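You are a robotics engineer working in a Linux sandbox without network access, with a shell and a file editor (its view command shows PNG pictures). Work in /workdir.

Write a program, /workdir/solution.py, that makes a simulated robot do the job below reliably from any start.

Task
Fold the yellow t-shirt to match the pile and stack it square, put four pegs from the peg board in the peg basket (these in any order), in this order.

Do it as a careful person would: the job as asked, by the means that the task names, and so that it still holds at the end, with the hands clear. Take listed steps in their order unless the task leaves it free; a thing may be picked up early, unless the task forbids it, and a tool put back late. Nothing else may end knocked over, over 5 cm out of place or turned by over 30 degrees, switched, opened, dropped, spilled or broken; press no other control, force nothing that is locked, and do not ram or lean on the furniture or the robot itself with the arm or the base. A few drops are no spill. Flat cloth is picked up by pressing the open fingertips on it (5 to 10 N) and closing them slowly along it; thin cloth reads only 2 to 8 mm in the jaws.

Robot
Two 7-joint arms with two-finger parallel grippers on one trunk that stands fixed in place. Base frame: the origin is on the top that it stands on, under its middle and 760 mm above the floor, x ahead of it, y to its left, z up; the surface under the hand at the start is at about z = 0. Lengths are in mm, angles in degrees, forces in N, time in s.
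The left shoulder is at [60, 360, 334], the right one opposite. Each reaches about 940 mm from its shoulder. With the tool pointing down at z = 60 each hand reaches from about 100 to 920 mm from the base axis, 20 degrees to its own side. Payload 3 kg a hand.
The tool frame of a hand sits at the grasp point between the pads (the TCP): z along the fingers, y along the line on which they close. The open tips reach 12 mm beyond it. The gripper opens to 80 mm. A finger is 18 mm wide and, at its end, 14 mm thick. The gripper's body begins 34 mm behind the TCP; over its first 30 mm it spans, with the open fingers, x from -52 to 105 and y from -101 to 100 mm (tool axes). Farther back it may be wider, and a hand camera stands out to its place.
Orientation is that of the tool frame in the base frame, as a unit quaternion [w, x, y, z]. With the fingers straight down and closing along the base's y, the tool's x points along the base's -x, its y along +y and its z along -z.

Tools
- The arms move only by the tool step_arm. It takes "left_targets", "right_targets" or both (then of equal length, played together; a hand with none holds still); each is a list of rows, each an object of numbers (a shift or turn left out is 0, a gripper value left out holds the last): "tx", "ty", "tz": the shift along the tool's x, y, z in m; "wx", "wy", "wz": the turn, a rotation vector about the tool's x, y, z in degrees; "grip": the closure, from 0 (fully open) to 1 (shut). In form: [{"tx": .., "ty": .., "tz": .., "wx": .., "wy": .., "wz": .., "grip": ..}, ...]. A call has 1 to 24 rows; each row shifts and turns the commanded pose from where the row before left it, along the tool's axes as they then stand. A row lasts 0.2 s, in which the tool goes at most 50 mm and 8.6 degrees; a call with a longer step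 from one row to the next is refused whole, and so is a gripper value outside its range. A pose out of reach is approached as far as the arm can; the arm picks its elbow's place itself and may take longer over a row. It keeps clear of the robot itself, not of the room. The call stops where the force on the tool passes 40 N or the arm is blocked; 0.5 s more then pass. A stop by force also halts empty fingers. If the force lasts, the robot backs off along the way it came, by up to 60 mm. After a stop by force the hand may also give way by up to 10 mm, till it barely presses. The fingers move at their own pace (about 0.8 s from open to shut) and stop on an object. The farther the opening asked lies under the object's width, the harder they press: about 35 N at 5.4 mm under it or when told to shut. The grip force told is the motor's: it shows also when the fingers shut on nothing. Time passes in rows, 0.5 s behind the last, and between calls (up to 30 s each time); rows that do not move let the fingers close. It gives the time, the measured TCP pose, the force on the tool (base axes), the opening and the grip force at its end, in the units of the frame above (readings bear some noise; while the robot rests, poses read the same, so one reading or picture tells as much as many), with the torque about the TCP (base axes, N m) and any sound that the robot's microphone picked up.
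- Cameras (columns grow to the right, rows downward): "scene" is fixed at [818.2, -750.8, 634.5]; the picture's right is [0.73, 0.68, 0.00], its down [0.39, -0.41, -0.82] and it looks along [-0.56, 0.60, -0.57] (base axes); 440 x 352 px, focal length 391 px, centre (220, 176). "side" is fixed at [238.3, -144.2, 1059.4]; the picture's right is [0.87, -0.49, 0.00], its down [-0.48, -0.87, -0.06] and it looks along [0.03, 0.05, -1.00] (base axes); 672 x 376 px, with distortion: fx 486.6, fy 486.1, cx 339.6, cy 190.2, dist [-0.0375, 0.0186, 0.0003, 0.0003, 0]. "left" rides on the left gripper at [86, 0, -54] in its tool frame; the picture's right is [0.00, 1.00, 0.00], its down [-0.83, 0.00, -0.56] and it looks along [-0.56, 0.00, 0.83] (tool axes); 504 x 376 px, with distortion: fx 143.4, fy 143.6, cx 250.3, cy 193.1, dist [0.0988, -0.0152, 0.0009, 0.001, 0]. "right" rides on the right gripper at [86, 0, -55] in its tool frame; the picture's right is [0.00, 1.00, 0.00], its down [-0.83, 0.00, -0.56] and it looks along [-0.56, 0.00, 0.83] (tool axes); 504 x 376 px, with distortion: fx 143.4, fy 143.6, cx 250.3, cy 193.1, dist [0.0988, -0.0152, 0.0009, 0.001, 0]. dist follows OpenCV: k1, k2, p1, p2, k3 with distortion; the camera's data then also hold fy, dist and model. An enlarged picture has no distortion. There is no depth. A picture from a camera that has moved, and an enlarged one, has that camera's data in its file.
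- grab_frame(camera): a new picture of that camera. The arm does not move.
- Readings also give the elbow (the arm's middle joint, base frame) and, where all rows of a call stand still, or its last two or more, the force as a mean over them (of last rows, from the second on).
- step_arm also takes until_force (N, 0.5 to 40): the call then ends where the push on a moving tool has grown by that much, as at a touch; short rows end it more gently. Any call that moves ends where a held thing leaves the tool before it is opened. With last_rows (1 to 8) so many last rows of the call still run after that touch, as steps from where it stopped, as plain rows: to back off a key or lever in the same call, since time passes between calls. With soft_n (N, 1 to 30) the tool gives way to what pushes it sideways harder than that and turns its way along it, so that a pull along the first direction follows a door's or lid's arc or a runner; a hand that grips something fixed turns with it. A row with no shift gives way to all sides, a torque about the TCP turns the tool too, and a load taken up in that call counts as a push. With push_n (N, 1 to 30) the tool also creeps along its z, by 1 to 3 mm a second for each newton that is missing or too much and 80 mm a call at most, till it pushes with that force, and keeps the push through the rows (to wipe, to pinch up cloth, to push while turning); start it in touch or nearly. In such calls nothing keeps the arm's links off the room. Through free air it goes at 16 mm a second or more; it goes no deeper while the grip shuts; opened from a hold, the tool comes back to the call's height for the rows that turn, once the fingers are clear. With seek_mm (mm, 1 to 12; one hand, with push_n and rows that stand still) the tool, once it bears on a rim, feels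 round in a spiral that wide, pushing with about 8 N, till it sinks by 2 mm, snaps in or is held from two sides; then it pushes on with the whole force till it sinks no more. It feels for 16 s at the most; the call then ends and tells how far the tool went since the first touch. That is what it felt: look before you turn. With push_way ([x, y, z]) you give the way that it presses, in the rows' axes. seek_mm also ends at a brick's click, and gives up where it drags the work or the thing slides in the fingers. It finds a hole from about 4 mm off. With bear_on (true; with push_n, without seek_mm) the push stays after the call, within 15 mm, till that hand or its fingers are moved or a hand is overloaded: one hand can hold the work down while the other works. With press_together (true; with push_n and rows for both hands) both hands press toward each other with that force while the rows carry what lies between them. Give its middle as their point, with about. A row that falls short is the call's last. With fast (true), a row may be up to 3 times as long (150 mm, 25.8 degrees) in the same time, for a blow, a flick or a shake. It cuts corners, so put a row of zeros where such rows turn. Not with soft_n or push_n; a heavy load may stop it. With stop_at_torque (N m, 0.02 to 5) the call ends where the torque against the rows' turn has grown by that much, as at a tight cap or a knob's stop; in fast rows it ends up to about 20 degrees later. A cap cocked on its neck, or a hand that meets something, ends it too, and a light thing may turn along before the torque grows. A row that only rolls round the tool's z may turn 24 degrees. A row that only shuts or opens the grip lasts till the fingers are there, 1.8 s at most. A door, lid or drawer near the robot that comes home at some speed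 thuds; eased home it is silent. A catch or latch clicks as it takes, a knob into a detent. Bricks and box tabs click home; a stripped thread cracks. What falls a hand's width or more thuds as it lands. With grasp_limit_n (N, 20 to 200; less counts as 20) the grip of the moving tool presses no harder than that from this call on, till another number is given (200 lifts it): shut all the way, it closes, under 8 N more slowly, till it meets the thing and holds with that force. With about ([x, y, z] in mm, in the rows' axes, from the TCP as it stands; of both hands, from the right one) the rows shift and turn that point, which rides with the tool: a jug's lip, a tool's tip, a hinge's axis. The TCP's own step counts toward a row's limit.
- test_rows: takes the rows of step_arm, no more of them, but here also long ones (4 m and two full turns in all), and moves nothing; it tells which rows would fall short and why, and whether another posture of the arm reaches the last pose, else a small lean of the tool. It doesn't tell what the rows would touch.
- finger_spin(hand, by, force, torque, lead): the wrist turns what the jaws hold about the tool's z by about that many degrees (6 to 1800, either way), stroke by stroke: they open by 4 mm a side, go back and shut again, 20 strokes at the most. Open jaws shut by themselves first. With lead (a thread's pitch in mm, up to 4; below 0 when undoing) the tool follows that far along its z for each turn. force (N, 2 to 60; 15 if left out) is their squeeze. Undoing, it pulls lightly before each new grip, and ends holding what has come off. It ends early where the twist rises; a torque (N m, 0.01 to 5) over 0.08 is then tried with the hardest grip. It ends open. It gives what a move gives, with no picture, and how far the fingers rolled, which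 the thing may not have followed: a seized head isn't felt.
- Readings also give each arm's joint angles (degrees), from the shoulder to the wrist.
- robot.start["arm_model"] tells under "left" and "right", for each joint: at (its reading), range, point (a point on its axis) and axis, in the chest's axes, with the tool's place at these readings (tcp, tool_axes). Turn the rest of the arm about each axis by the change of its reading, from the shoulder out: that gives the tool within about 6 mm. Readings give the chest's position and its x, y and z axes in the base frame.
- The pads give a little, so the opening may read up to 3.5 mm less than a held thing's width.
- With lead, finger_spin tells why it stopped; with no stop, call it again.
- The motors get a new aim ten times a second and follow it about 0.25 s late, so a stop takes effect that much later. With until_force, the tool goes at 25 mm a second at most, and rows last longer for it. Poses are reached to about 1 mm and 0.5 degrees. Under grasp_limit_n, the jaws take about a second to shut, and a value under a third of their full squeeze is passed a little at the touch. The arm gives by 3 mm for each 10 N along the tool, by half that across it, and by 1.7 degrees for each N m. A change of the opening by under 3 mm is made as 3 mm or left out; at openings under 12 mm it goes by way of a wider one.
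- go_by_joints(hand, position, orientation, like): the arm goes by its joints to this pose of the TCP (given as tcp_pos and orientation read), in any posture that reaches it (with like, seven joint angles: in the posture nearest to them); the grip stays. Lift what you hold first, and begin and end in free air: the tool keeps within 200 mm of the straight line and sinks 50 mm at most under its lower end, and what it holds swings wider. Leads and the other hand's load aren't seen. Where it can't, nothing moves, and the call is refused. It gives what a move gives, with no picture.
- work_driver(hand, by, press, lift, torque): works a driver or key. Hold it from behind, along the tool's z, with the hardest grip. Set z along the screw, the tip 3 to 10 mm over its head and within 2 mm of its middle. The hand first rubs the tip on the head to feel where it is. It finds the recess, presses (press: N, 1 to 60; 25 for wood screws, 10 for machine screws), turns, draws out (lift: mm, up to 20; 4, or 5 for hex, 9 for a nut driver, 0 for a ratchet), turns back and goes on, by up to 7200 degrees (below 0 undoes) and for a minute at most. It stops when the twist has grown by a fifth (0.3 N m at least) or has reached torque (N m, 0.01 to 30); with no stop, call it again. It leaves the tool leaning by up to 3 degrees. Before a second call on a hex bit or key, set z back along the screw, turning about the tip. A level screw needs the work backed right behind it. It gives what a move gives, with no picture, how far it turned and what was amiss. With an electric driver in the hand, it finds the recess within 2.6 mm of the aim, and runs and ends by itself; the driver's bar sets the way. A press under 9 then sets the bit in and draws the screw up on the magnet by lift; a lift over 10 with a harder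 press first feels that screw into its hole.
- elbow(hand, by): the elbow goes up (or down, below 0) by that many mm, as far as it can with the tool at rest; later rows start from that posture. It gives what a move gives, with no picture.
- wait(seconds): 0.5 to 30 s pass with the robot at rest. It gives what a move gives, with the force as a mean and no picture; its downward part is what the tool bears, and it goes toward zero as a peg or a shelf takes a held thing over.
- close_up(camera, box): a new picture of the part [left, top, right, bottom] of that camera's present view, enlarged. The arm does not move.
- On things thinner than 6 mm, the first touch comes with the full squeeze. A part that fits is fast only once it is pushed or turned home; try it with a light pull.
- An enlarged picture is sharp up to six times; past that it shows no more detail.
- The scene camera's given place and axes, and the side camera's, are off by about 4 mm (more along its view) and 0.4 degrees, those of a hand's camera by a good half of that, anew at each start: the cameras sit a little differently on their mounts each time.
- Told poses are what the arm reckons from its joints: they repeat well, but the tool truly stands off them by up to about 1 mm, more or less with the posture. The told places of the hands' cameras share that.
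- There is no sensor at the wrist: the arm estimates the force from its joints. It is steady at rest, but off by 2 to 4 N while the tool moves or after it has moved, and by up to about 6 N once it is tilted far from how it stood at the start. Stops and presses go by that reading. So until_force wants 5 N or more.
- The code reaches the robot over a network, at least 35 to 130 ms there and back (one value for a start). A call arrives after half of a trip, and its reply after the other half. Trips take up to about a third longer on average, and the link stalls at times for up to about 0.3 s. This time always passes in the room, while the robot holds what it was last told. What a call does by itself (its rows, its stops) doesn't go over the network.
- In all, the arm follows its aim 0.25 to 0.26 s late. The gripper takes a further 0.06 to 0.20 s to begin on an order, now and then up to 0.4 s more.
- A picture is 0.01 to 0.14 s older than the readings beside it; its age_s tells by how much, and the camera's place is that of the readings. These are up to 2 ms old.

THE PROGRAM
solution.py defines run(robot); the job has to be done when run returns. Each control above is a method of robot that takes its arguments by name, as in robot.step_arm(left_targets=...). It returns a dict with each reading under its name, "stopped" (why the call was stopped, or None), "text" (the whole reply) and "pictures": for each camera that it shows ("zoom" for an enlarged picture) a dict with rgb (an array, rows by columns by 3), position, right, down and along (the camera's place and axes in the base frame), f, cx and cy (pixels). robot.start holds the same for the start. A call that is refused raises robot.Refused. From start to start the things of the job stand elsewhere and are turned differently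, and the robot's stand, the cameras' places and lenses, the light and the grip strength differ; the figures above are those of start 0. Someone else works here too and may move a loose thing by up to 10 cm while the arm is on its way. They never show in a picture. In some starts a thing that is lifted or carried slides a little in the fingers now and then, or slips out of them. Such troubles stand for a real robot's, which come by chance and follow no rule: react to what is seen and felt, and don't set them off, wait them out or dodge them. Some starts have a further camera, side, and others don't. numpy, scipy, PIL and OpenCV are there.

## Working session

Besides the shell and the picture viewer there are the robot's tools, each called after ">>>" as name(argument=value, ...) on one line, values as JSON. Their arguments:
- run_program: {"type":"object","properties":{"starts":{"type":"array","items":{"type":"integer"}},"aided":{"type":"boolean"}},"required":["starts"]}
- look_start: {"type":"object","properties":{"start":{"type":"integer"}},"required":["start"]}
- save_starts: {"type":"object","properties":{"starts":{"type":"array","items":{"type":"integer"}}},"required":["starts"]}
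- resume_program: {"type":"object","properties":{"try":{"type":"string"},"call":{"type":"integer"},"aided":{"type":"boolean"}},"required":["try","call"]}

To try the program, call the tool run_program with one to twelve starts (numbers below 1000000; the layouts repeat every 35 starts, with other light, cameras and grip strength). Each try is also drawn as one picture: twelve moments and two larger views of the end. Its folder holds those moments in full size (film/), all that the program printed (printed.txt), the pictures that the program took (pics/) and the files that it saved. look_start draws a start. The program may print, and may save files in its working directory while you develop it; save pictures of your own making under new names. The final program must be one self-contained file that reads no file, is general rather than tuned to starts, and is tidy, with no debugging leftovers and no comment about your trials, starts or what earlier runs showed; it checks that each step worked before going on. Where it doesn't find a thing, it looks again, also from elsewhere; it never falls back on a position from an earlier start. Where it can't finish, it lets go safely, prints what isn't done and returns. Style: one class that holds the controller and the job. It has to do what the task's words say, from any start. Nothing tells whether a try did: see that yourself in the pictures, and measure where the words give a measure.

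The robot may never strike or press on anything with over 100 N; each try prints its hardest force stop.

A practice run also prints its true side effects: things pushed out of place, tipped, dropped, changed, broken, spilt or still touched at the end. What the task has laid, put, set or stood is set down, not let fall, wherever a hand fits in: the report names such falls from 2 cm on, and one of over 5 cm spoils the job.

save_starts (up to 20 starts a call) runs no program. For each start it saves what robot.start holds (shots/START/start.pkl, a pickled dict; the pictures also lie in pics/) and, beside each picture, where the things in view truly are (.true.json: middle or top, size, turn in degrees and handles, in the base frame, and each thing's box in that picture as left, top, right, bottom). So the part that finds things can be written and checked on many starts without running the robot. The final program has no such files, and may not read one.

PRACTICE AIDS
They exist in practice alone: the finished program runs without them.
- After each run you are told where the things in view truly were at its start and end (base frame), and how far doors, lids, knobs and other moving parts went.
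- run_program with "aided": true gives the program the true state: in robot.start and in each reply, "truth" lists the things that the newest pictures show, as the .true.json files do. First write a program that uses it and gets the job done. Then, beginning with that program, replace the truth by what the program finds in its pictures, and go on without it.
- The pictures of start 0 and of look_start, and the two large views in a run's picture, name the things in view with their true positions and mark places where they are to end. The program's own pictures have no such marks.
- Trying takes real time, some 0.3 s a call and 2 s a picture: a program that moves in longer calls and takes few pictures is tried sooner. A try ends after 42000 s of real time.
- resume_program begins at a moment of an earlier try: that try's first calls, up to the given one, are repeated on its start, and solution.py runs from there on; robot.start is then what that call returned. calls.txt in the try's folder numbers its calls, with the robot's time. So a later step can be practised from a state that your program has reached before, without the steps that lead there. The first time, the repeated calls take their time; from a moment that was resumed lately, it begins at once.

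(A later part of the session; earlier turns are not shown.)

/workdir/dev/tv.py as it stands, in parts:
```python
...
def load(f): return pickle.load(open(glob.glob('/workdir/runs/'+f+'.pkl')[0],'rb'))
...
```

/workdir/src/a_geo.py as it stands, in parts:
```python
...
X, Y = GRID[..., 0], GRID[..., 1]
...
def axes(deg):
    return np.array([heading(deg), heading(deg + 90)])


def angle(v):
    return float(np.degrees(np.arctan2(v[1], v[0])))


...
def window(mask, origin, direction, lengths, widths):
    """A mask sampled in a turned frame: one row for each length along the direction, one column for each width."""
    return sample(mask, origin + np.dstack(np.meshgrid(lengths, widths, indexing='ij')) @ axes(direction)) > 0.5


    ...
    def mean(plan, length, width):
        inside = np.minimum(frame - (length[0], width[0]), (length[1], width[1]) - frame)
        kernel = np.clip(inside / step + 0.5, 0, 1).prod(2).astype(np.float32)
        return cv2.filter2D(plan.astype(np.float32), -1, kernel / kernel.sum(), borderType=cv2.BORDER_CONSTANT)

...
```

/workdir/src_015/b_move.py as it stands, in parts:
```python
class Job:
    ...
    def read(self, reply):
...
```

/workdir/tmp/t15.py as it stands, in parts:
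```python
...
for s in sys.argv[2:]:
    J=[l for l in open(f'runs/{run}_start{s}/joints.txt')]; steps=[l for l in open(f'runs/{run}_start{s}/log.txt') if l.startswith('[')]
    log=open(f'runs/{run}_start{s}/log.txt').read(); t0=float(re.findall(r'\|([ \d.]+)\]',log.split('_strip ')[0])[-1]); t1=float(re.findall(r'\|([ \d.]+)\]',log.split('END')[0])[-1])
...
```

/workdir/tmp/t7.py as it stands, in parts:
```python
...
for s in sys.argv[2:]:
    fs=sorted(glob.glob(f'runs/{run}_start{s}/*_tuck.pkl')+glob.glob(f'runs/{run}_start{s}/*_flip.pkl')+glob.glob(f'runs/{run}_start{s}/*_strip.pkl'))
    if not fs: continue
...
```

```bash
cd /workdir; cat dev/hooks.py; cat mo2.py; cat tmp/st.py; cat tmp/t19.py; ls runs | tail -3; ls runs/$(ls runs | tail -1) | head -30
```

```text
import time, pickle, traceback, sys
CHOICE = {}
def VARY(name, default): return CHOICE.get(name, default)
class Debug:
    t0 = time.time(); k = 0; truth = None; shown = (None, None, None); pic = None
    def saw(s, reply): s.truth = reply.get('truth'); s.pic = reply['pictures']['zoom']
    def show(s, *a): s.shown = a
    def blame(s):
        e = sys.exc_info(); s.note('TROUBLE', str(e[1]), '>'.join(f.name for f in traceback.extract_tb(e[2])))
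    def note(s, *a):
        r = s.reading
        f = lambda v: ' '.join('%.0f' % x for x in v)
        def nice(x):
            if isinstance(x, dict): return {k: nice(v) for k, v in x.items()}
            if isinstance(x, (list, tuple)): return [nice(v) for v in x]
            if isinstance(x, (np.ndarray, float, np.generic)): return np.round(x, 2 if np.max(np.abs(x*1.0)) < 2 else 1).tolist() if not isinstance(x, np.bool_) else bool(x)
            return x
        with open('log.txt', 'a') as o:
            if a[0] == 'step':
                goals = a[-1]; fr = sys._getframe(1)
                while fr.f_code.co_name in ('play', 'go', 'travel', 'repose', 'set_jaws'): fr = fr.f_back
                print('[%4.0f|%5.1f]' % (time.time()-s.t0, r['time_s']), fr.f_code.co_name, *[x for x in a[1:-1] if x != {'fast': True} and x != {}], *['%s %s (%s) F %s w%.1f g%.0f j%d/%d' % (h[0].upper(), f(r[h+'_tcp_pos']), f(np.array(goals[h])-r[h+'_tcp_pos']), f(r[h+'_ft_force']), r[h+'_gripper_width'], r[h+'_grip_force'], *r[h+'_joint angles'][1:3]) for h in goals], file=o)
                std = tuple(k+':' for k in r)
                extra = [l for l in r['text'].split('\n') if l.strip() and not l.startswith(std) and not l.startswith(('chest', 'truth', 'stops so far'))]
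                if extra or r['stopped']: print('      ', r['stopped'], str(extra)[:400], file=o)
                with open('joints.txt', 'a') as j: print(r['time_s'], r['left_joint angles'], r['right_joint angles'], file=j)
            else: print('   ', *[nice(x) for x in a], file=o)
    def thing(s, name):
        for t in s.truth or []:
            if t['name'].startswith(name) and 'centre' in t: return {k: v for k, v in t.items() if k not in ('name', 'box')}
    def nearest_peg(s, p):
        T = [t for t in s.truth or [] if t['name'] == 'peg' and 'centre' in t]
        if T: t = min(T, key=lambda t: norm(p-t['centre'][:2])); return t['centre'], t['yaw']
    def keep(s, name, pic=None, image=None, mask=None, marks=(), **more):
        if pic is None and image is None: pic, image, mask = s.shown
        pic = pic or s.pic
        s.k += 1; name = '%02d_%s' % (s.k, name)
        pickle.dump(dict(pic=pic, truth=s.truth, mask=None if mask is None else np.packbits(mask), marks=marks, time=s.reading['time_s'], edge=s.edge, things=None if s.things is None else np.packbits(s.things), state=(s.newer, s.hem_lays, s.turned, s.shunned, s.mid), basket=s.basket, pose=dict(s.pose), **more), open(name+'.pkl', 'wb'))
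        t = s.thing('yellow'); s.note('keep', name, *([t['own_corners'], t['neck'], t['lies_open'], t['top_z']] if t and 'peg' not in name and 'close' not in name and 'rech' not in name else []))
        if image is None:
            cv2.imwrite(name+'.jpg', pic['rgb'][:, :, ::-1]); return
        im = np.ascontiguousarray(np.clip(image, 0, 255).astype(np.uint8)[:, :, ::-1])
        px = lambda p: tuple(int(round(v)) for v in (np.array(p[:2])-ORIGIN)/CELL)
        if mask is not None: cv2.drawContours(im, cv2.findContours(mask.astype(np.uint8), 0, 1)[0], -1, (255, 0, 255), 1)
        if t:
            for p, c in zip(t['own_corners']+[t['neck']], [(0,0,255),(0,0,255),(0,255,0),(0,255,0),(255,255,255)]): cv2.circle(im, px(p), 3, c, -1)
        for i, p in enumerate(marks): cv2.drawMarker(im, px(p), (255, 0, 0), i % 2, 12, 2)
        ys = GRID[mask][:, 1] if mask is not None and mask.any() else np.zeros(1)
        top = int(np.clip((1200-600-ys.mean())/2-160, 0, 280))
        cv2.imwrite(name+'.jpg', im[::-1][top:top+320, 50:360])
    def zoom(s, name, c, r=260):
        if DRY: return
        pic = s.robot.start['pictures']['scene']; P = np.array(c, float)+r*np.array([[x, y, z*.8] for x in (-1, 1) for y in (-.7, .7) for z in (-1, 1)]); uv = project(pic, P)
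        h, w = pic['rgb'].shape[:2]; lo = np.clip(np.nanmin(uv, 0), 1, [w-50, h-50]); hi = np.clip(np.nanmax(uv, 0), lo+40, [w-1, h-1])
        try: s.saw(s.robot.close_up(camera='scene', box=[int(v) for v in (*lo, *hi)])); s.keep(name, s.pic)
        except s.robot.Refused as e: s.note(str(e))
    def spy(s, name, pile):
        if DRY: return
        if name == 'over': s.keep(name+'L', s.photo('left', [at(pile+[x, y], z) for x in (-200, 200) for y in (-150, 150) for z in (0, 300)]))
        s.zoom(name, [*pile, 250 if name == 'over' else 90], 270 if name == 'over' else 150)
    def peek(s, name, hands, wanted):
        if DRY or not wanted: return
        r = s.robot.grab_frame(camera='left'); s.truth = r.get('truth'); s.keep(name+'L', r['pictures']['left'])
        if name == 'mid': s.zoom(name, [*s.span()[0], 90], 220)
    def portrait(s, pile, way):
        s.note('TRUE', s.thing('yellow'), s.thing('folded blue'))
        if DRY: return
        try:
            s.clear(left=dict(pos=at(pile+[120, -190], 170), yaw=-125, lean=(0, 0), gap=70)); s.keep('oblique', s.photo('left', [at(pile+[x, y], z) for x in (-130, 130) for y in (-130, 130) for z in (0, 90)]))
            s.clear(left=dict(pos=np.array([420, 480, 520]), yaw=-90)); s.zoom('final', [*pile, 60], 140)
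        except RuntimeError: s.blame()
DRY = False
import sys,glob,cv2,numpy as np,os
# usage: mo2.py run scale pattern starts...   one row a start
run,sc,pat=sys.argv[1],float(sys.argv[2]),sys.argv[3].split(','); rows=[]
for s in sys.argv[4:]:
    ims=[]
    for f in sorted(glob.glob(f'runs/{run}_start{s}/[0-9]*.jpg')):
        n=os.path.basename(f)[:-4]
        if not any(n[3:].startswith(p) for p in pat): continue
        im=cv2.imread(f); im=cv2.resize(im,None,fx=sc*320/im.shape[0],fy=sc*320/im.shape[0],interpolation=cv2.INTER_AREA); cv2.putText(im,f'{s} {n}',(3,12),0,.45,(0,255,0),1); ims.append(im)
    if ims: rows.append(np.hstack(ims))
w=max(r.shape[1] for r in rows)
cv2.imwrite('tmp/o.jpg',np.vstack([cv2.copyMakeBorder(r,0,0,0,w-r.shape[1],0) for r in rows]))
# stack plans in the pile's own frame, with the true pile outline
import sys,glob,pickle,numpy as np,cv2
exec(open('/workdir/src/a_geo.py').read())
run=sys.argv[1]; ims=[]; S=float(sys.argv[2])
for s in sys.argv[3:]:
  for f in sorted(glob.glob(f'runs/{run}_start{s}/*_stack.pkl')):
    d=pickle.load(open(f,'rb')); T={t['name'][:11]:t for t in d['truth'] or []}
    b=T.get('folded blue'); c,w=(np.array(b['centre'][:2]),wrap(b['yaw']-90,0,180)) if b else d['pile']
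    g=c+patch((0,0),160,1/S)@axes(w); im=np.ascontiguousarray(flatten(d['pic'],66,g)[0].astype(np.uint8)[:,:,::-1])
    px=lambda p:tuple(int(x) for x in (np.array(p)+160)*S)
    cv2.rectangle(im,px((-114.5,-94.5)),px((114.5,94.5)),(255,255,255),1)
    y=T.get('yellow t-sh')
    if y:
        F=lambda p:(np.array(p[:2])-c)@axes(w).T
        for p,k in zip(y['own_corners']+[y['neck']],[(0,0,255),(0,0,255),(0,255,0),(0,255,0),(255,255,255)]): cv2.circle(im,px(F(p)),3,k,-1)
        cv2.polylines(im,[np.array([px(F(p)) for p in y['corners']])],True,(255,0,255),1)
        print(s,'hem',[[*F(p).round().astype(int).tolist(),int(p[2])] for p in y['own_corners'][:2]],'neck',F(y['neck']).round(),y['neck'][2],'corners',[[*F(p).round().astype(int).tolist(),int(p[2])] for p in y['corners']],'top',y['top_z'])
    im=np.ascontiguousarray(im[::-1]); cv2.putText(im,s+' '+f[-12:-10],(4,16),0,.55,(0,255,0),1); ims.append(im)
while len(ims)%4: ims.append(np.zeros_like(ims[0]))
cv2.imwrite('tmp/o.jpg',np.vstack([np.hstack(ims[i:i+4]) for i in range(0,len(ims),4)]))
import sys,glob,pickle,numpy as np,re
exec(open('/workdir/src/a_geo.py').read())
run=sys.argv[1]
for s in sys.argv[2:]:
    print('==',s)
    for f in sorted(glob.glob(f'runs/{run}_start{s}/*.pkl')):
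        n=f.split('_')[-1][:-4]
        if n not in ('strip','packet','hang','over','stack'): continue
        d=pickle.load(open(f,'rb')); T={t['name'][:11]:t for t in d['truth']}; y=T.get('yellow t-sh')
        if not y: continue
        if n in('strip','packet'):
            m=np.unpackbits(d['mask'])[:X.size].reshape(X.shape)>0; c,w,size=rectangle(m,0,20); z=0
            W=np.arange(-130,131,2.); r=window(m,c,w,np.array([25-size[0]/2,0,size[0]/2-45]),W); ex=' edges '+str([(int(W[k].min()),int(W[k].max())) for k in r])
        elif n=='stack': b=T['folded blue']; c,w,z,ex=np.array(b['centre'][:2]),wrap(b['yaw']-90,0,180),0,''
        else: L,R=d['pose']['left'][0],d['pose']['right'][0]; c,w,z,ex=(L+R)[:2]/2,angle(L-R)-90,L[2],''
        F=lambda p:'%4d%5d%5d'%(*((np.array(p[:2])-c)@axes(w).T),p[2]-z)
        print(n.ljust(6),' |'.join(F(p) for p in y['own_corners']+[y['neck']]),ex)
016_start32
016_start34
016_start9
01_survey.jpg
01_survey.pkl
02_spread.jpg
02_spread.pkl
03_spread.jpg
03_spread.pkl
04_hem.jpg
04_hem.pkl
05_flip.jpg
05_flip.pkl
06_flip.jpg
06_flip.pkl
07_flip.jpg
07_flip.pkl
08_flip.jpg
08_flip.pkl
09_pegs.jpg
09_pegs.pkl
10_close.jpg
10_close.pkl
11_recheck.jpg
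11_recheck.pkl
12_pegs.jpg
12_pegs.pkl
13_close.jpg
13_close.pkl
14_close.jpg
14_close.pkl
15_recheck.jpg
15_recheck.pkl
```

```bash
cd /workdir; python3 tmp/st.py 016 1.0 1 3 15 18 24 25 26 28 30 32 34; python3 tmp/t19.py 016 1 3 18 24 30 34; grep -h TRUE runs/016_start30/log.txt | cut -c1-1500
```

```text
1 hem [[-35, -80, 60], [-31, 71, 56]] neck [-120.   31.] 35.0 corners [[-113, 99, 35], [-136, -53, 51], [96, -95, 59], [98, 75, 66]] top 101.0
3 hem [[-22, -115, 3], [-36, 37, 56]] neck [-124.    3.] 40.0 corners [[-136, -70, 49], [102, -89, 57], [87, 93, 77], [-139, 71, 41]] top 91.0
15 hem [[2, -59, 55], [1, 46, 54]] neck [-63. -20.] 53.0 corners [[-60, -75, 57], [164, -72, 57], [156, 80, 56], [-79, 66, 59]] top 93.0
18 hem [[60, -120, 2], [-1, 73, 61]] neck [-133.    7.] 25.0 corners [[-133, -95, 30], [123, -94, 57], [106, 93, 68], [-141, 80, 26]] top 102.0
24 hem [[-44, -35, 61], [-50, 51, 60]] neck [-120.  -20.] 36.0 corners [[-136, 70, 54], [-118, -87, 54], [103, -79, 88], [99, 81, 72]] top 95.0
25 hem [[-17, -56, 56], [-9, 43, 54]] neck [-110.  -22.] 53.0 corners [[-119, 45, 69], [-90, -99, 52], [117, -86, 64], [108, 88, 85]] top 99.0
26 hem [[-17, -99, 56], [-26, 103, 60]] neck [-123.   -7.] 30.0 corners [[-115, -99, 43], [113, -97, 57], [114, 84, 68], [-131, 71, 34]] top 90.0
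28 hem [[-16, -61, 53], [-3, 80, 59]] neck [-122.  -26.] 38.0 corners [[-112, -102, 39], [107, -94, 77], [108, 84, 64], [-125, 73, 50]] top 97.0
30 hem [[-44, -68, 61], [-39, 54, 54]] neck [-121.   -3.] 50.0 corners [[-130, 66, 46], [-98, -91, 50], [104, -89, 81], [107, 77, 60]] top 96.0
32 hem [[2, -75, 57], [-10, 36, 53]] neck [-114.   28.] 48.0 corners [[-100, -68, 57], [121, -78, 90], [127, 82, 77], [-103, 97, 48]] top 103.0
34 hem [[-26, -111, 39], [-32, 42, 57]] neck [-87.   1.] 53.0 corners [[-97, 67, 56], [-65, -87, 57], [121, -89, 82], [114, 90, 96]] top 103.0
== 1
strip  -207  -36   13 |-197   22   20 | 136   19   28 |  89  -34   34 | 212    3    2  edges [(-92, 86), (-90, 90), (-90, 88)]
packet   79  -40   12 |  81   15   16 |  45   17   11 | -10  -33   30 | 113    7    2  edges [(-92, 88), (-88, 90), (-90, 88)]
hang      7  -66 -172 |  14   55 -176 |   4   26 -169 |  14  -33 -111 | -19   30 -236 
over      2  -66 -174 |  12   58 -178 |   5   27 -170 |  14  -32 -115 | -19   30 -237 
stack   -34  -79   60 | -30   71   56 | -55   26   60 | -12  -28   62 |-120   31   35 
== 3
strip  -212  -36   11 |-195   17   16 | 130   76   16 |  83  -29   11 | 216   -5    3  edges [(-86, 88), (-90, 92), (-88, 86)]
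packet   84  -41   17 |  73   17    6 |  32   78   14 | -14  -25    9 | 118   -2    3  edges [(-92, 94), (-90, 90), (-88, 86)]
hang     21  -86 -184 |  21   28 -174 |  13   79 -172 |  12  -53 -160 |  -9    8 -247 
over      7  -91 -183 |  16   29 -175 |   6   78 -174 |   6  -59 -164 | -11    7 -243 
stack   -22 -115    3 | -35   36   56 | -63   63   53 | -46  -49   53 |-123    3   40 
== 18
strip  -206  -47   18 |-199   31   25 | 154   85   24 |  91  -41   18 | 210    5    4  edges [(-98, 88), (-98, 102), (-100, 98)]
packet   34  -56   36 |  39   46   44 |  68   81   22 |   8  -40   14 | 128    6    4  edges [(-104, 100), (-98, 98), (-96, 100)]
hang     25 -113 -120 |  27   67 -167 |  28   63 -208 |  43  -21 -185 | -10   15 -261 
over     24 -112 -123 |  23   73 -168 |  28   54 -209 |  42  -18 -189 |  -8   19 -263 
stack    59 -120    2 |   0   73   61 | -65   59   53 | -48  -32   53 |-132    7   25 
== 24
strip  -205  -34   21 |-195   41   23 | 163   43   19 |  92  -66   12 | 215    2    3  edges [(-84, 86), (-88, 88), (-84, 80)]
packet   74  -29    6 |  78   35   30 |  62   45   18 |  -4  -64   12 | 115    7    3  edges [(-88, 86), (-86, 86), (-78, 86)]
hang     29  -40 -176 |  29   43 -175 |  16   40 -200 |  10  -70 -103 |   3  -12 -243 
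over      0  -35 -176 |  11   38 -179 |  -6   61 -197 | -15  -67 -108 | -25   -5 -237 
stack   -44  -35   61 | -49   50   60 | -86   70   55 |   2  -70   73 |-120  -19   36 
== 30
strip  -213  -29   14 |-199   11   18 | 142   87   23 | 118  -30   31 | 210    5    2  edges [(-88, 86), (-88, 90), (-88, 86)]
packet   96  -34    7 |  85   19   22 |  34   84   23 |  18  -34   17 | 107    6    2  edges [(-90, 88), (-86, 84), (-84, 86)]
hang     21  -67 -187 |  20   41 -185 |  16   82 -170 |  20  -40 -154 | -14    2 -233 
over      9  -70 -192 |  13   55 -188 |   9   84 -174 |  15  -36 -167 | -22    9 -232 
stack   -43  -68   61 | -39   53   54 | -43   68   56 | -37  -38   53 |-120   -3   50 
== 34
strip  -215  -53   19 |-199   20   17 | 106   44   17 | 101  -51   36 | 208   -2    4  edges [(-92, 98), (-92, 94), (-88, 84)]
packet  103  -54    8 |  91   30    5 |  -1   46   16 |   8  -45   17 | 102    6    4  edges [(-94, 94), (-96, 92), (-92, 96)]
hang     24  -94 -179 |  18   42 -179 |   3   45  -95 |  23  -38 -112 |   2    0 -208 
over     21  -95 -178 |  13   42 -179 |   0   46  -94 |  21  -37 -116 |  -4   -1 -206 
stack   -25 -110   39 | -32   41   57 |  19   52   73 |  24  -36   56 | -87    0   53 
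    TRUE {'centre': [438.0, 277.0, 67.0], 'corners': [[283.0, 265.0, 46.0], [389.0, 145.0, 50.0], [563.0, 248.0, 81.0], [482.0, 393.0, 60.0]], 'top_z': 96.0, 'own_corners': [[424.0, 192.0, 61.0], [367.0, 300.0, 54.0], [356.0, 310.0, 56.0], [415.0, 221.0, 53.0]], 'lies_open': 0.29, 'neck': [325.0, 210.0, 50.0]} {'centre': [428.0, 273.0, 41.0], 'size': [189.0, 229.0, 21.0], 'yaw': 120.0, 'tilt': 0, 'foot_top_z': [31.0, 52.0]}
```

View /workdir/tmp/o.jpg

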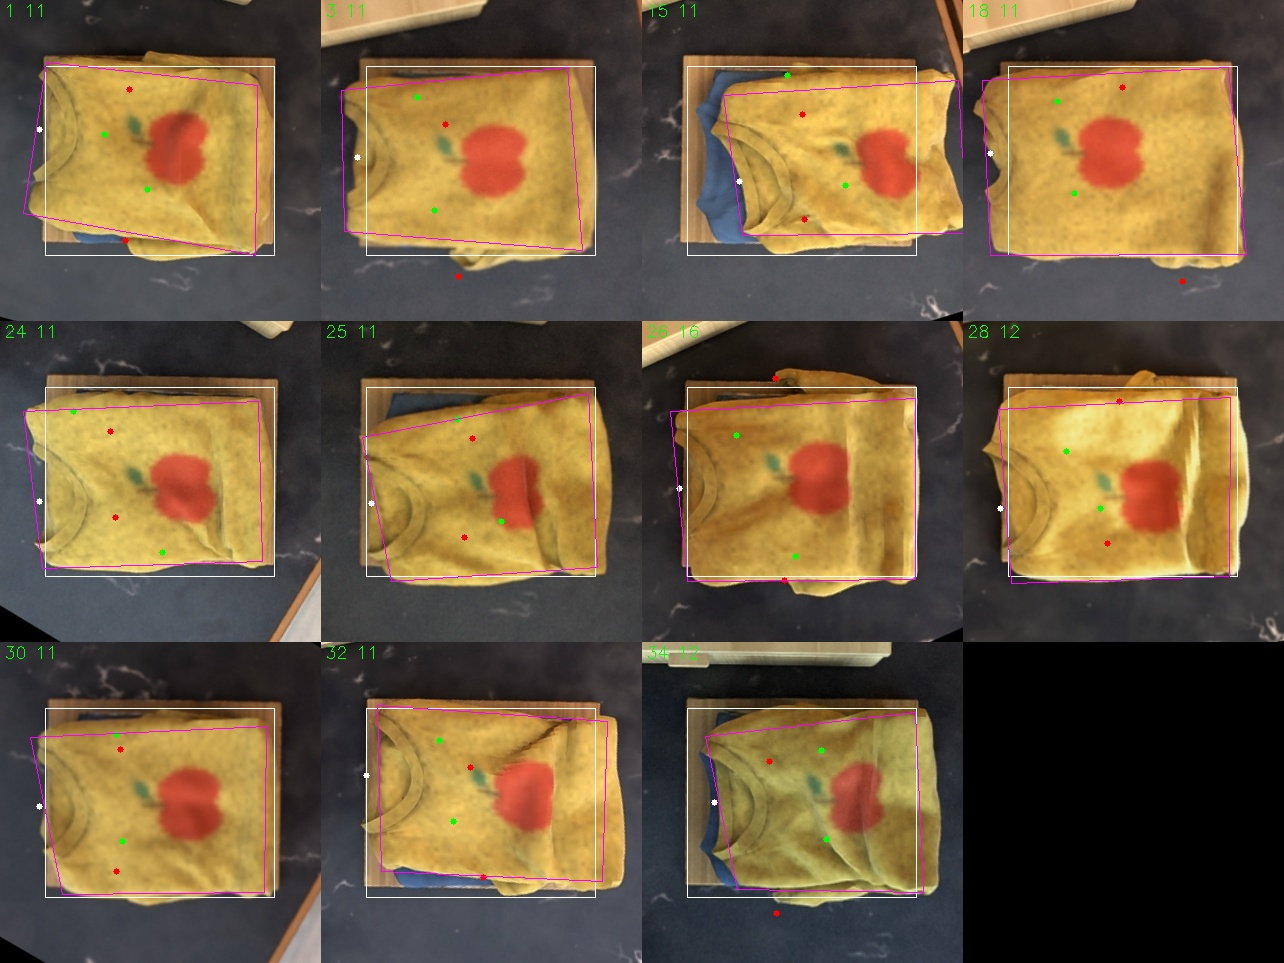

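```bash
cd /workdir; cat > tmp/t20.py <<'E'
import sys,glob,pickle,numpy as np,re
exec(open('/workdir/src/a_geo.py').read())
run=sys.argv[1]
for s in sys.argv[2:]:
    fs=sorted(glob.glob(f'runs/{run}_start{s}/*.pkl')); st=[f for f in fs if f.endswith('strip.pkl')]
    if not st: continue
    k=fs.index(st[-1]); fl=[]
    while fs[k-1-len(fl)].endswith('flip.pkl'): fl.insert(0,fs[k-1-len(fl)])
    d=pickle.load(open(fl[0],'rb')); y={t['name'][:11]:t for t in d['truth']}['yellow t-sh']
    h=np.mean([y['own_corners'][0][:2],y['own_corners'][1][:2]],0); w=angle(y['neck'][:2]-h)
    F=lambda p:((np.array(p[:2])-h)@axes(w).T).round().astype(int).tolist()
    out=[]
    for f in fl+[st[-1]]:
        d=pickle.load(open(f,'rb')); y={t['name'][:11]:t for t in d['truth']}['yellow t-sh']
        m=np.unpackbits(d['mask'])[:X.size].reshape(X.shape)>0
        W=np.arange(-260,261,2.); r=window(m,h,w,np.array([25,185,300,380.]),W)
        out.append('c%s m%s'%([F(p)[1] for p in y['own_corners']],[F(p)[1] for p in d['marks']]))
    print(s,*out,[(int(W[k].min()),int(W[k].max())) for k in r if k.any()])
E
python3 tmp/t20.py 016 1 3 15 18 24 25 26 28 30 32 34; python3 mo2.py 016 0.7 strip,packet,hang,over,oblique 3 24 30 34
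```

```text
1 c[-151, 151, 225, -197] m[220, 146] c[-137, 21, 15, -196] m[-200, -141] c[-54, 5, 13, -43] m[] [(-108, 72), (-100, 80), (-94, 82), (-94, 80)]
3 c[-154, 154, 168, -196] m[171, 161] c[-140, 27, 81, -198] m[-205, -135] c[-39, 15, 79, -27] m[] [(-88, 86), (-88, 94), (-84, 92), (-84, 86)]
15 c[-159, 159, 158, -224] m[187, 155] c[-148, 25, 101, -225] m[-222, -138] c[-41, 21, 100, -24] m[] [(-90, 92), (-84, 98), (-80, 100), (-78, 96)]
18 c[-149, 149, 166, -222] m[174, 148] c[-148, 28, 80, -222] m[-207, -150] c[-58, 21, 79, -48] m[] [(-108, 80), (-108, 94), (-106, 94), (-104, 94)]
24 c[-157, 157, 150, -155] m[179, 154] c[-146, 55, 41, -153] m[-167, -132] c[-30, 46, 43, -66] m[] [(-82, 90), (-86, 90), (-82, 86), (-84, 80)]
25 c[-155, 155, 177, -189] m[178, 146] c[-147, 23, 75, -188] m[-205, -141] c[-38, 21, 75, -33] m[] [(-100, 92), (-96, 92), (-96, 86), (-98, 80)]
26 c[-150, 150, 179, -197] m[193, 151] c[-144, 39, 32, -197] m[-208, -134] c[-144, 39, 32, -197] m[-201, -132] c[-54, 35, 32, -69] m[] [(-98, 92), (-96, 98), (-98, 88), (-102, 82)]
28 c[-149, 149, 145, -237] m[184, 154] c[-137, 44, 21, -234] m[-222, -133] c[-12, 32, 19, -19] m[] [(-76, 100), (-74, 108), (-76, 108), (-76, 106)]
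30 c[-158, 158, 172, -236] m[188, 154] c[-142, 16, 86, -232] m[-222, -138] c[-37, 5, 84, -35] m[] [(-94, 78), (-92, 84), (-90, 84), (-90, 78)]
32 c[-159, 159, 146, -240] m[176, 155] c[-144, 17, 32, -238] m[-227, -139] c[-44, 2, 30, -29] m[] [(-100, 80), (-96, 80), (-92, 78), (-90, 76)]
34 c[-161, 161, 195, -229] m[196, 157] c[-147, 177, 203, -226] m[202, 169] c[-136, 28, 52, -222] m[-207, -127] c[-59, 15, 49, -47] m[] [(-98, 94), (-92, 96), (-84, 94), (-82, 84)]
```

View /workdir/tmp/o.jpg

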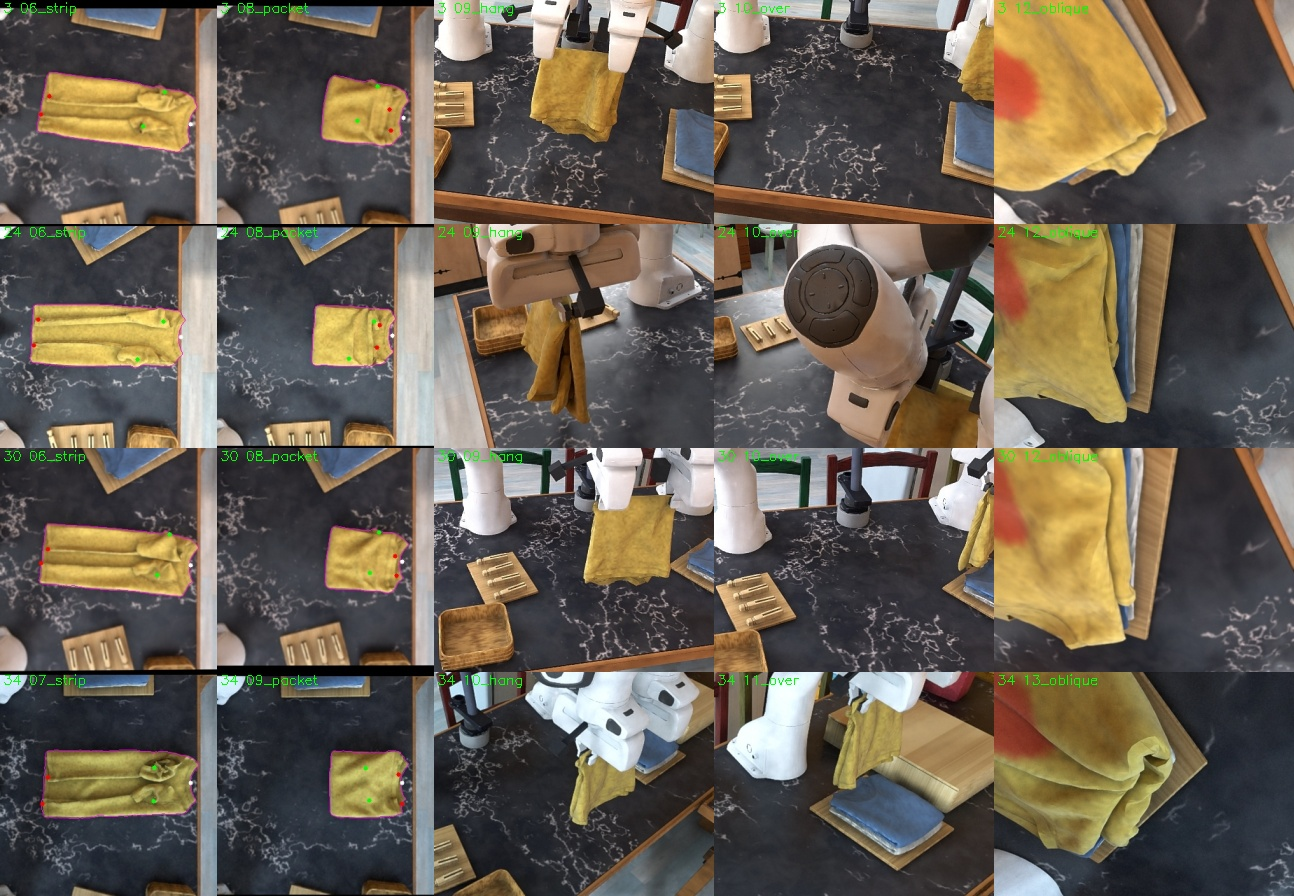

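```bash
cd /workdir; cat > tmp/t21.py <<'E'
import sys,glob,pickle,numpy as np,re
exec(open('/workdir/src/a_geo.py').read())
run=sys.argv[1]
for s in sys.argv[2:]:
    fs=sorted(glob.glob(f'runs/{run}_start{s}/*.pkl')); L=open(f'runs/{run}_start{s}/log.txt').read().split('\n')
    g=lambda n:pickle.load(open([f for f in fs if f.endswith(n+'.pkl')][-1],'rb'))
    Y=lambda d:{t['name'][:11]:t for t in d['truth']}['yellow t-sh']
    try: p,h=g('packet'),g('hang')
    except IndexError: continue
    i=[k for k,l in enumerate(L) if l.startswith('    spots')][-1]; sp=eval(L[i][10:L[i].index('} sides')+1])
    l,r=np.array(sp['left'][0]),np.array(sp['right'][0]); c,w=(l+r)/2,angle(l-r)-90
    a=(Y(p)['neck'][:2]-c)@axes(w).T
    l,r=h['pose']['left'][0],h['pose']['right'][0]; b=(Y(h)['neck'][:2]-(l+r)[:2]/2)@axes(angle(l-r)-90).T
    pl=[x for x in L[i:i+12] if 'push_n' in x]
    print(s,'packet neck',a.round(),'hang',round(b[1]),round(l[2]-Y(h)['neck'][2]),L[i][L[i].index('sides'):],[re.findall(r'([LR]) \d+ -?\d+ (\d+) \(.*?w([\d.]+)',x) for x in pl])
E
python3 tmp/t21.py 016 1 3 15 18 24 25 26 28 30 32 34; grep -n -A32 'keep 08_packet' runs/016_start30/log.txt | cut -c1-220
```

```text
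1 packet neck [200.  15.] hang 30 236 sides [70.7, -73.3] ends [-104.7, -109.2] far 119.5 length 226.5 [[('L', '21', '6.8'), ('R', '26', '6.5')]]
3 packet neck [212.  -2.] hang 8 248 sides [73.1, -70.9] ends [-109.2, -110.9] far 122.4 length 232.4 [[('L', '22', '6.0'), ('R', '22', '6.8')]]
15 packet neck [192.  -5.] hang -21 204 sides [71.0, -73.0] ends [-105.5, -108.0] far 123.1 length 229.9 [[('L', '25', '7.3'), ('R', '22', '9.3')]]
18 packet neck [225.  20.] hang 16 261 sides [70.3, -73.7] ends [-113.3, -121.3] far 128.4 length 245.7 [[('L', '25', '4.9'), ('R', '28', '6.6')]]
24 packet neck [210.  11.] hang -12 243 sides [70.2, -73.8] ends [-109.9, -110.3] far 118.4 length 228.5 [[('L', '23', '4.2'), ('R', '24', '6.9')]]
25 packet neck [210.  -7.] hang -19 232 sides [72.6, -71.4] ends [-115.4, -110.2] far 124.2 length 237.0 [[('L', '27', '5.8'), ('R', '21', '7.4')]]
26 packet neck [209.  11.] hang 0 246 sides [71.4, -72.6] ends [-113.0, -110.6] far 121.9 length 233.7 [[('L', '25', '6.3'), ('R', '26', '7.2')]]
28 packet neck [214. -22.] hang -23 246 sides [70.6, -73.4] ends [-118.3, -112.1] far 125.0 length 240.2 [[('L', '22', '6.1'), ('R', '22', '7.9')]]
30 packet neck [196.  10.] hang 3 234 sides [70.8, -73.2] ends [-103.7, -105.2] far 118.2 length 222.6 [[('L', '23', '5.5'), ('R', '23', '6.2')]]
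32 packet neck [207.  10.] hang 19 238 sides [71.0, -73.0] ends [-116.0, -115.3] far 123.0 length 238.6 [[('L', '24', '7.8'), ('R', '26', '7.8')]]
34 packet neck [186.   8.] hang 0 208 sides [71.9, -72.1] ends [-102.3, -103.8] far 116.7 length 219.8 [[('L', '21', '7.6'), ('R', '22', '8.0')]]
72:    keep 08_packet [[572.0, -120.0, 7.0], [567.0, -65.0, 22.0], [522.0, 5.0, 23.0], [495.0, -112.0, 17.0]] [587.0, -80.0, 2.0] 0.26 48.0
73-    spots {'left': [[399.6, 3.3], -95.8], 'right': [[383.5, -139.8], 84.2]} sides [70.8, -73.2] ends [-103.7, -105.2] far 118.2 length 222.6
74-[1588|133.3] pinch 9 L 399 1 140 (0 2 0) F -1 3 1 w43.6 g0 j10/20 R 383 -140 140 (1 -0 -0) F 0 -1 -2 w43.8 g0 j-4/-15
75-[1590|134.2] pinch 2 L 400 3 72 (-1 0 0) F -0 2 -1 w43.6 g0 j20/16 R 384 -140 72 (-0 0 0) F -2 1 -1 w43.8 g0 j9/-12
76-[1624|137.1] pinch {'until_force': 5} 8 L 400 4 36 (-0 -0 0) F 0 1 0 w43.6 g0 j26/13 R 383 -140 36 (0 0 0) F -0 0 -1 w43.8 g0 j17/-6
77-[1686|139.9] pinch {'push_n': 7} 5 L 400 3 23 (-0 1 13) F -1 3 6 w5.5 g42 j28/12 R 384 -140 23 (-0 -0 12) F -1 0 6 w6.2 g25 j19/-4
78-[1740|142.2] lift_packet 9 L 480 -4 298 (-0 -1 2) F 0 2 -0 w5.5 g42 j3/22 R 464 -148 298 (-0 0 2) F -0 1 -1 w6.2 g25 j-13/-16
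79-    keep 09_hang [[485.0, -146.0, 110.0], [497.0, -37.0, 112.0], [497.0, 4.0, 127.0], [487.0, -119.0, 143.0]] [457.0, -72.0, 64.0] 0.09 306.0
80-    lean 0 0.0 low 42.0 hang 218.6
81-[1825|146.2] lay_on_pile 15 L 298 281 284 (1 1 -1) F -0 1 0 w5.5 g42 j-57/-4 R 368 156 280 (1 -0 2) F -0 0 -1 w6.0 g24 j12/-3
82-    keep 10_over [[376.0, 161.0, 91.0], [318.0, 273.0, 95.0], [300.0, 296.0, 109.0], [364.0, 194.0, 116.0]] [309.0, 216.0, 51.0] 0.09 291.0
83-[1945|150.3] lay_on_pile 13 L 464 375 94 (1 -1 0) F -0 2 0 w5.5 g43 j-30/-107 R 535 249 95 (0 -2 -1) F -2 0 -1 w6.1 g25 j58/-2
84-[1975|151.3] lay_on_pile 1 L 464 375 94 (0 -0 0) F -0 2 0 w22.4 g0 j-30/-107 R 535 249 95 (0 0 0) F -1 0 -1 w22.1 g0 j58/-2
85-[2002|153.6] lay_on_pile 5 L 435 358 282 (0 -1 0) F 0 2 0 w22.4 g0 j-47/-55 R 506 230 281 (-1 1 1) F -0 0 -0 w22.1 g0 j38/-5
86-[2008|156.7] clear 8 L 410 262 480 (1 1 0) F -1 3 -0 w40.4 g0 j-40/-33 R 397 -399 339 (3 -1 1) F -1 1 -1 w40.0 g0 j-41/-22
87-    keep 11_stack [[424.0, 192.0, 61.0], [367.0, 300.0, 54.0], [356.0, 310.0, 56.0], [415.0, 221.0, 53.0]] [325.0, 210.0, 50.0] 0.29 96.0
88-    stack [-2.3, -2.7] 3.0 [224.7, 177.4] edges 12.0 out 8.5 red 3164.0 [28.7, 1.8]
89-    TRUE {'centre': [438.0, 277.0, 67.0], 'corners': [[283.0, 265.0, 46.0], [389.0, 145.0, 50.0], [563.0, 248.0, 81.0], [482.0, 393.0, 60.0]], 'top_z': 96.0, 'own_corners': [[424.0, 192.0, 61.0], [367.0, 300.0, 54.0],
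90-[2013|159.4] clear 5 L 551 84 170 (1 -1 0) F -0 2 -1 w70.5 g0 j24/-51 R 400 -399 340 (0 -1 0) F -1 0 -0 w40.0 g0 j-41/-22
91-    keep 12_oblique [[424.0, 192.0, 61.0], [367.0, 300.0, 54.0], [356.0, 310.0, 56.0], [415.0, 221.0, 53.0]] [325.0, 210.0, 50.0] 0.29 96.0
92-[2018|162.6] clear 7 L 421 478 522 (-1 2 -2) F 0 2 1 w70.5 g0 j-48/-40 R 400 -401 340 (-0 1 0) F -1 0 -1 w40.0 g0 j-40/-23
93-    keep 13_final [[424.0, 192.0, 61.0], [367.0, 300.0, 54.0], [356.0, 310.0, 56.0], [415.0, 221.0, 53.0]] [325.0, 210.0, 50.0] 0.29 96.0
94-    END
95-[2021|164.2] clear 5 L 475 297 200 (0 -0 0) F -0 2 1 w30.4 g0 j-15/-56 R 399 -400 340 (1 0 0) F -1 -0 -1 w40.0 g0 j-41/-22
96-[2022|165.4] take_back 3 L 476 297 114 (-1 0 -0) F -2 1 -1 w30.4 g0 j9/-58
97-[2043|168.5] take_back {'push_n': 5} 11 L 476 297 96 (-0 -1 18) F -1 2 -1 w0.0 g30 j13/-50
98-    TROUBLE the cloth has slipped main>take_back>check_hold
99-[2046|170.4] clear 5 L 399 400 340 (1 0 -0) F -0 2 -1 w40.0 g0 j-52/-42 R 401 -399 340 (-1 -1 -0) F -1 0 -1 w40.0 g0 j-40/-22
```

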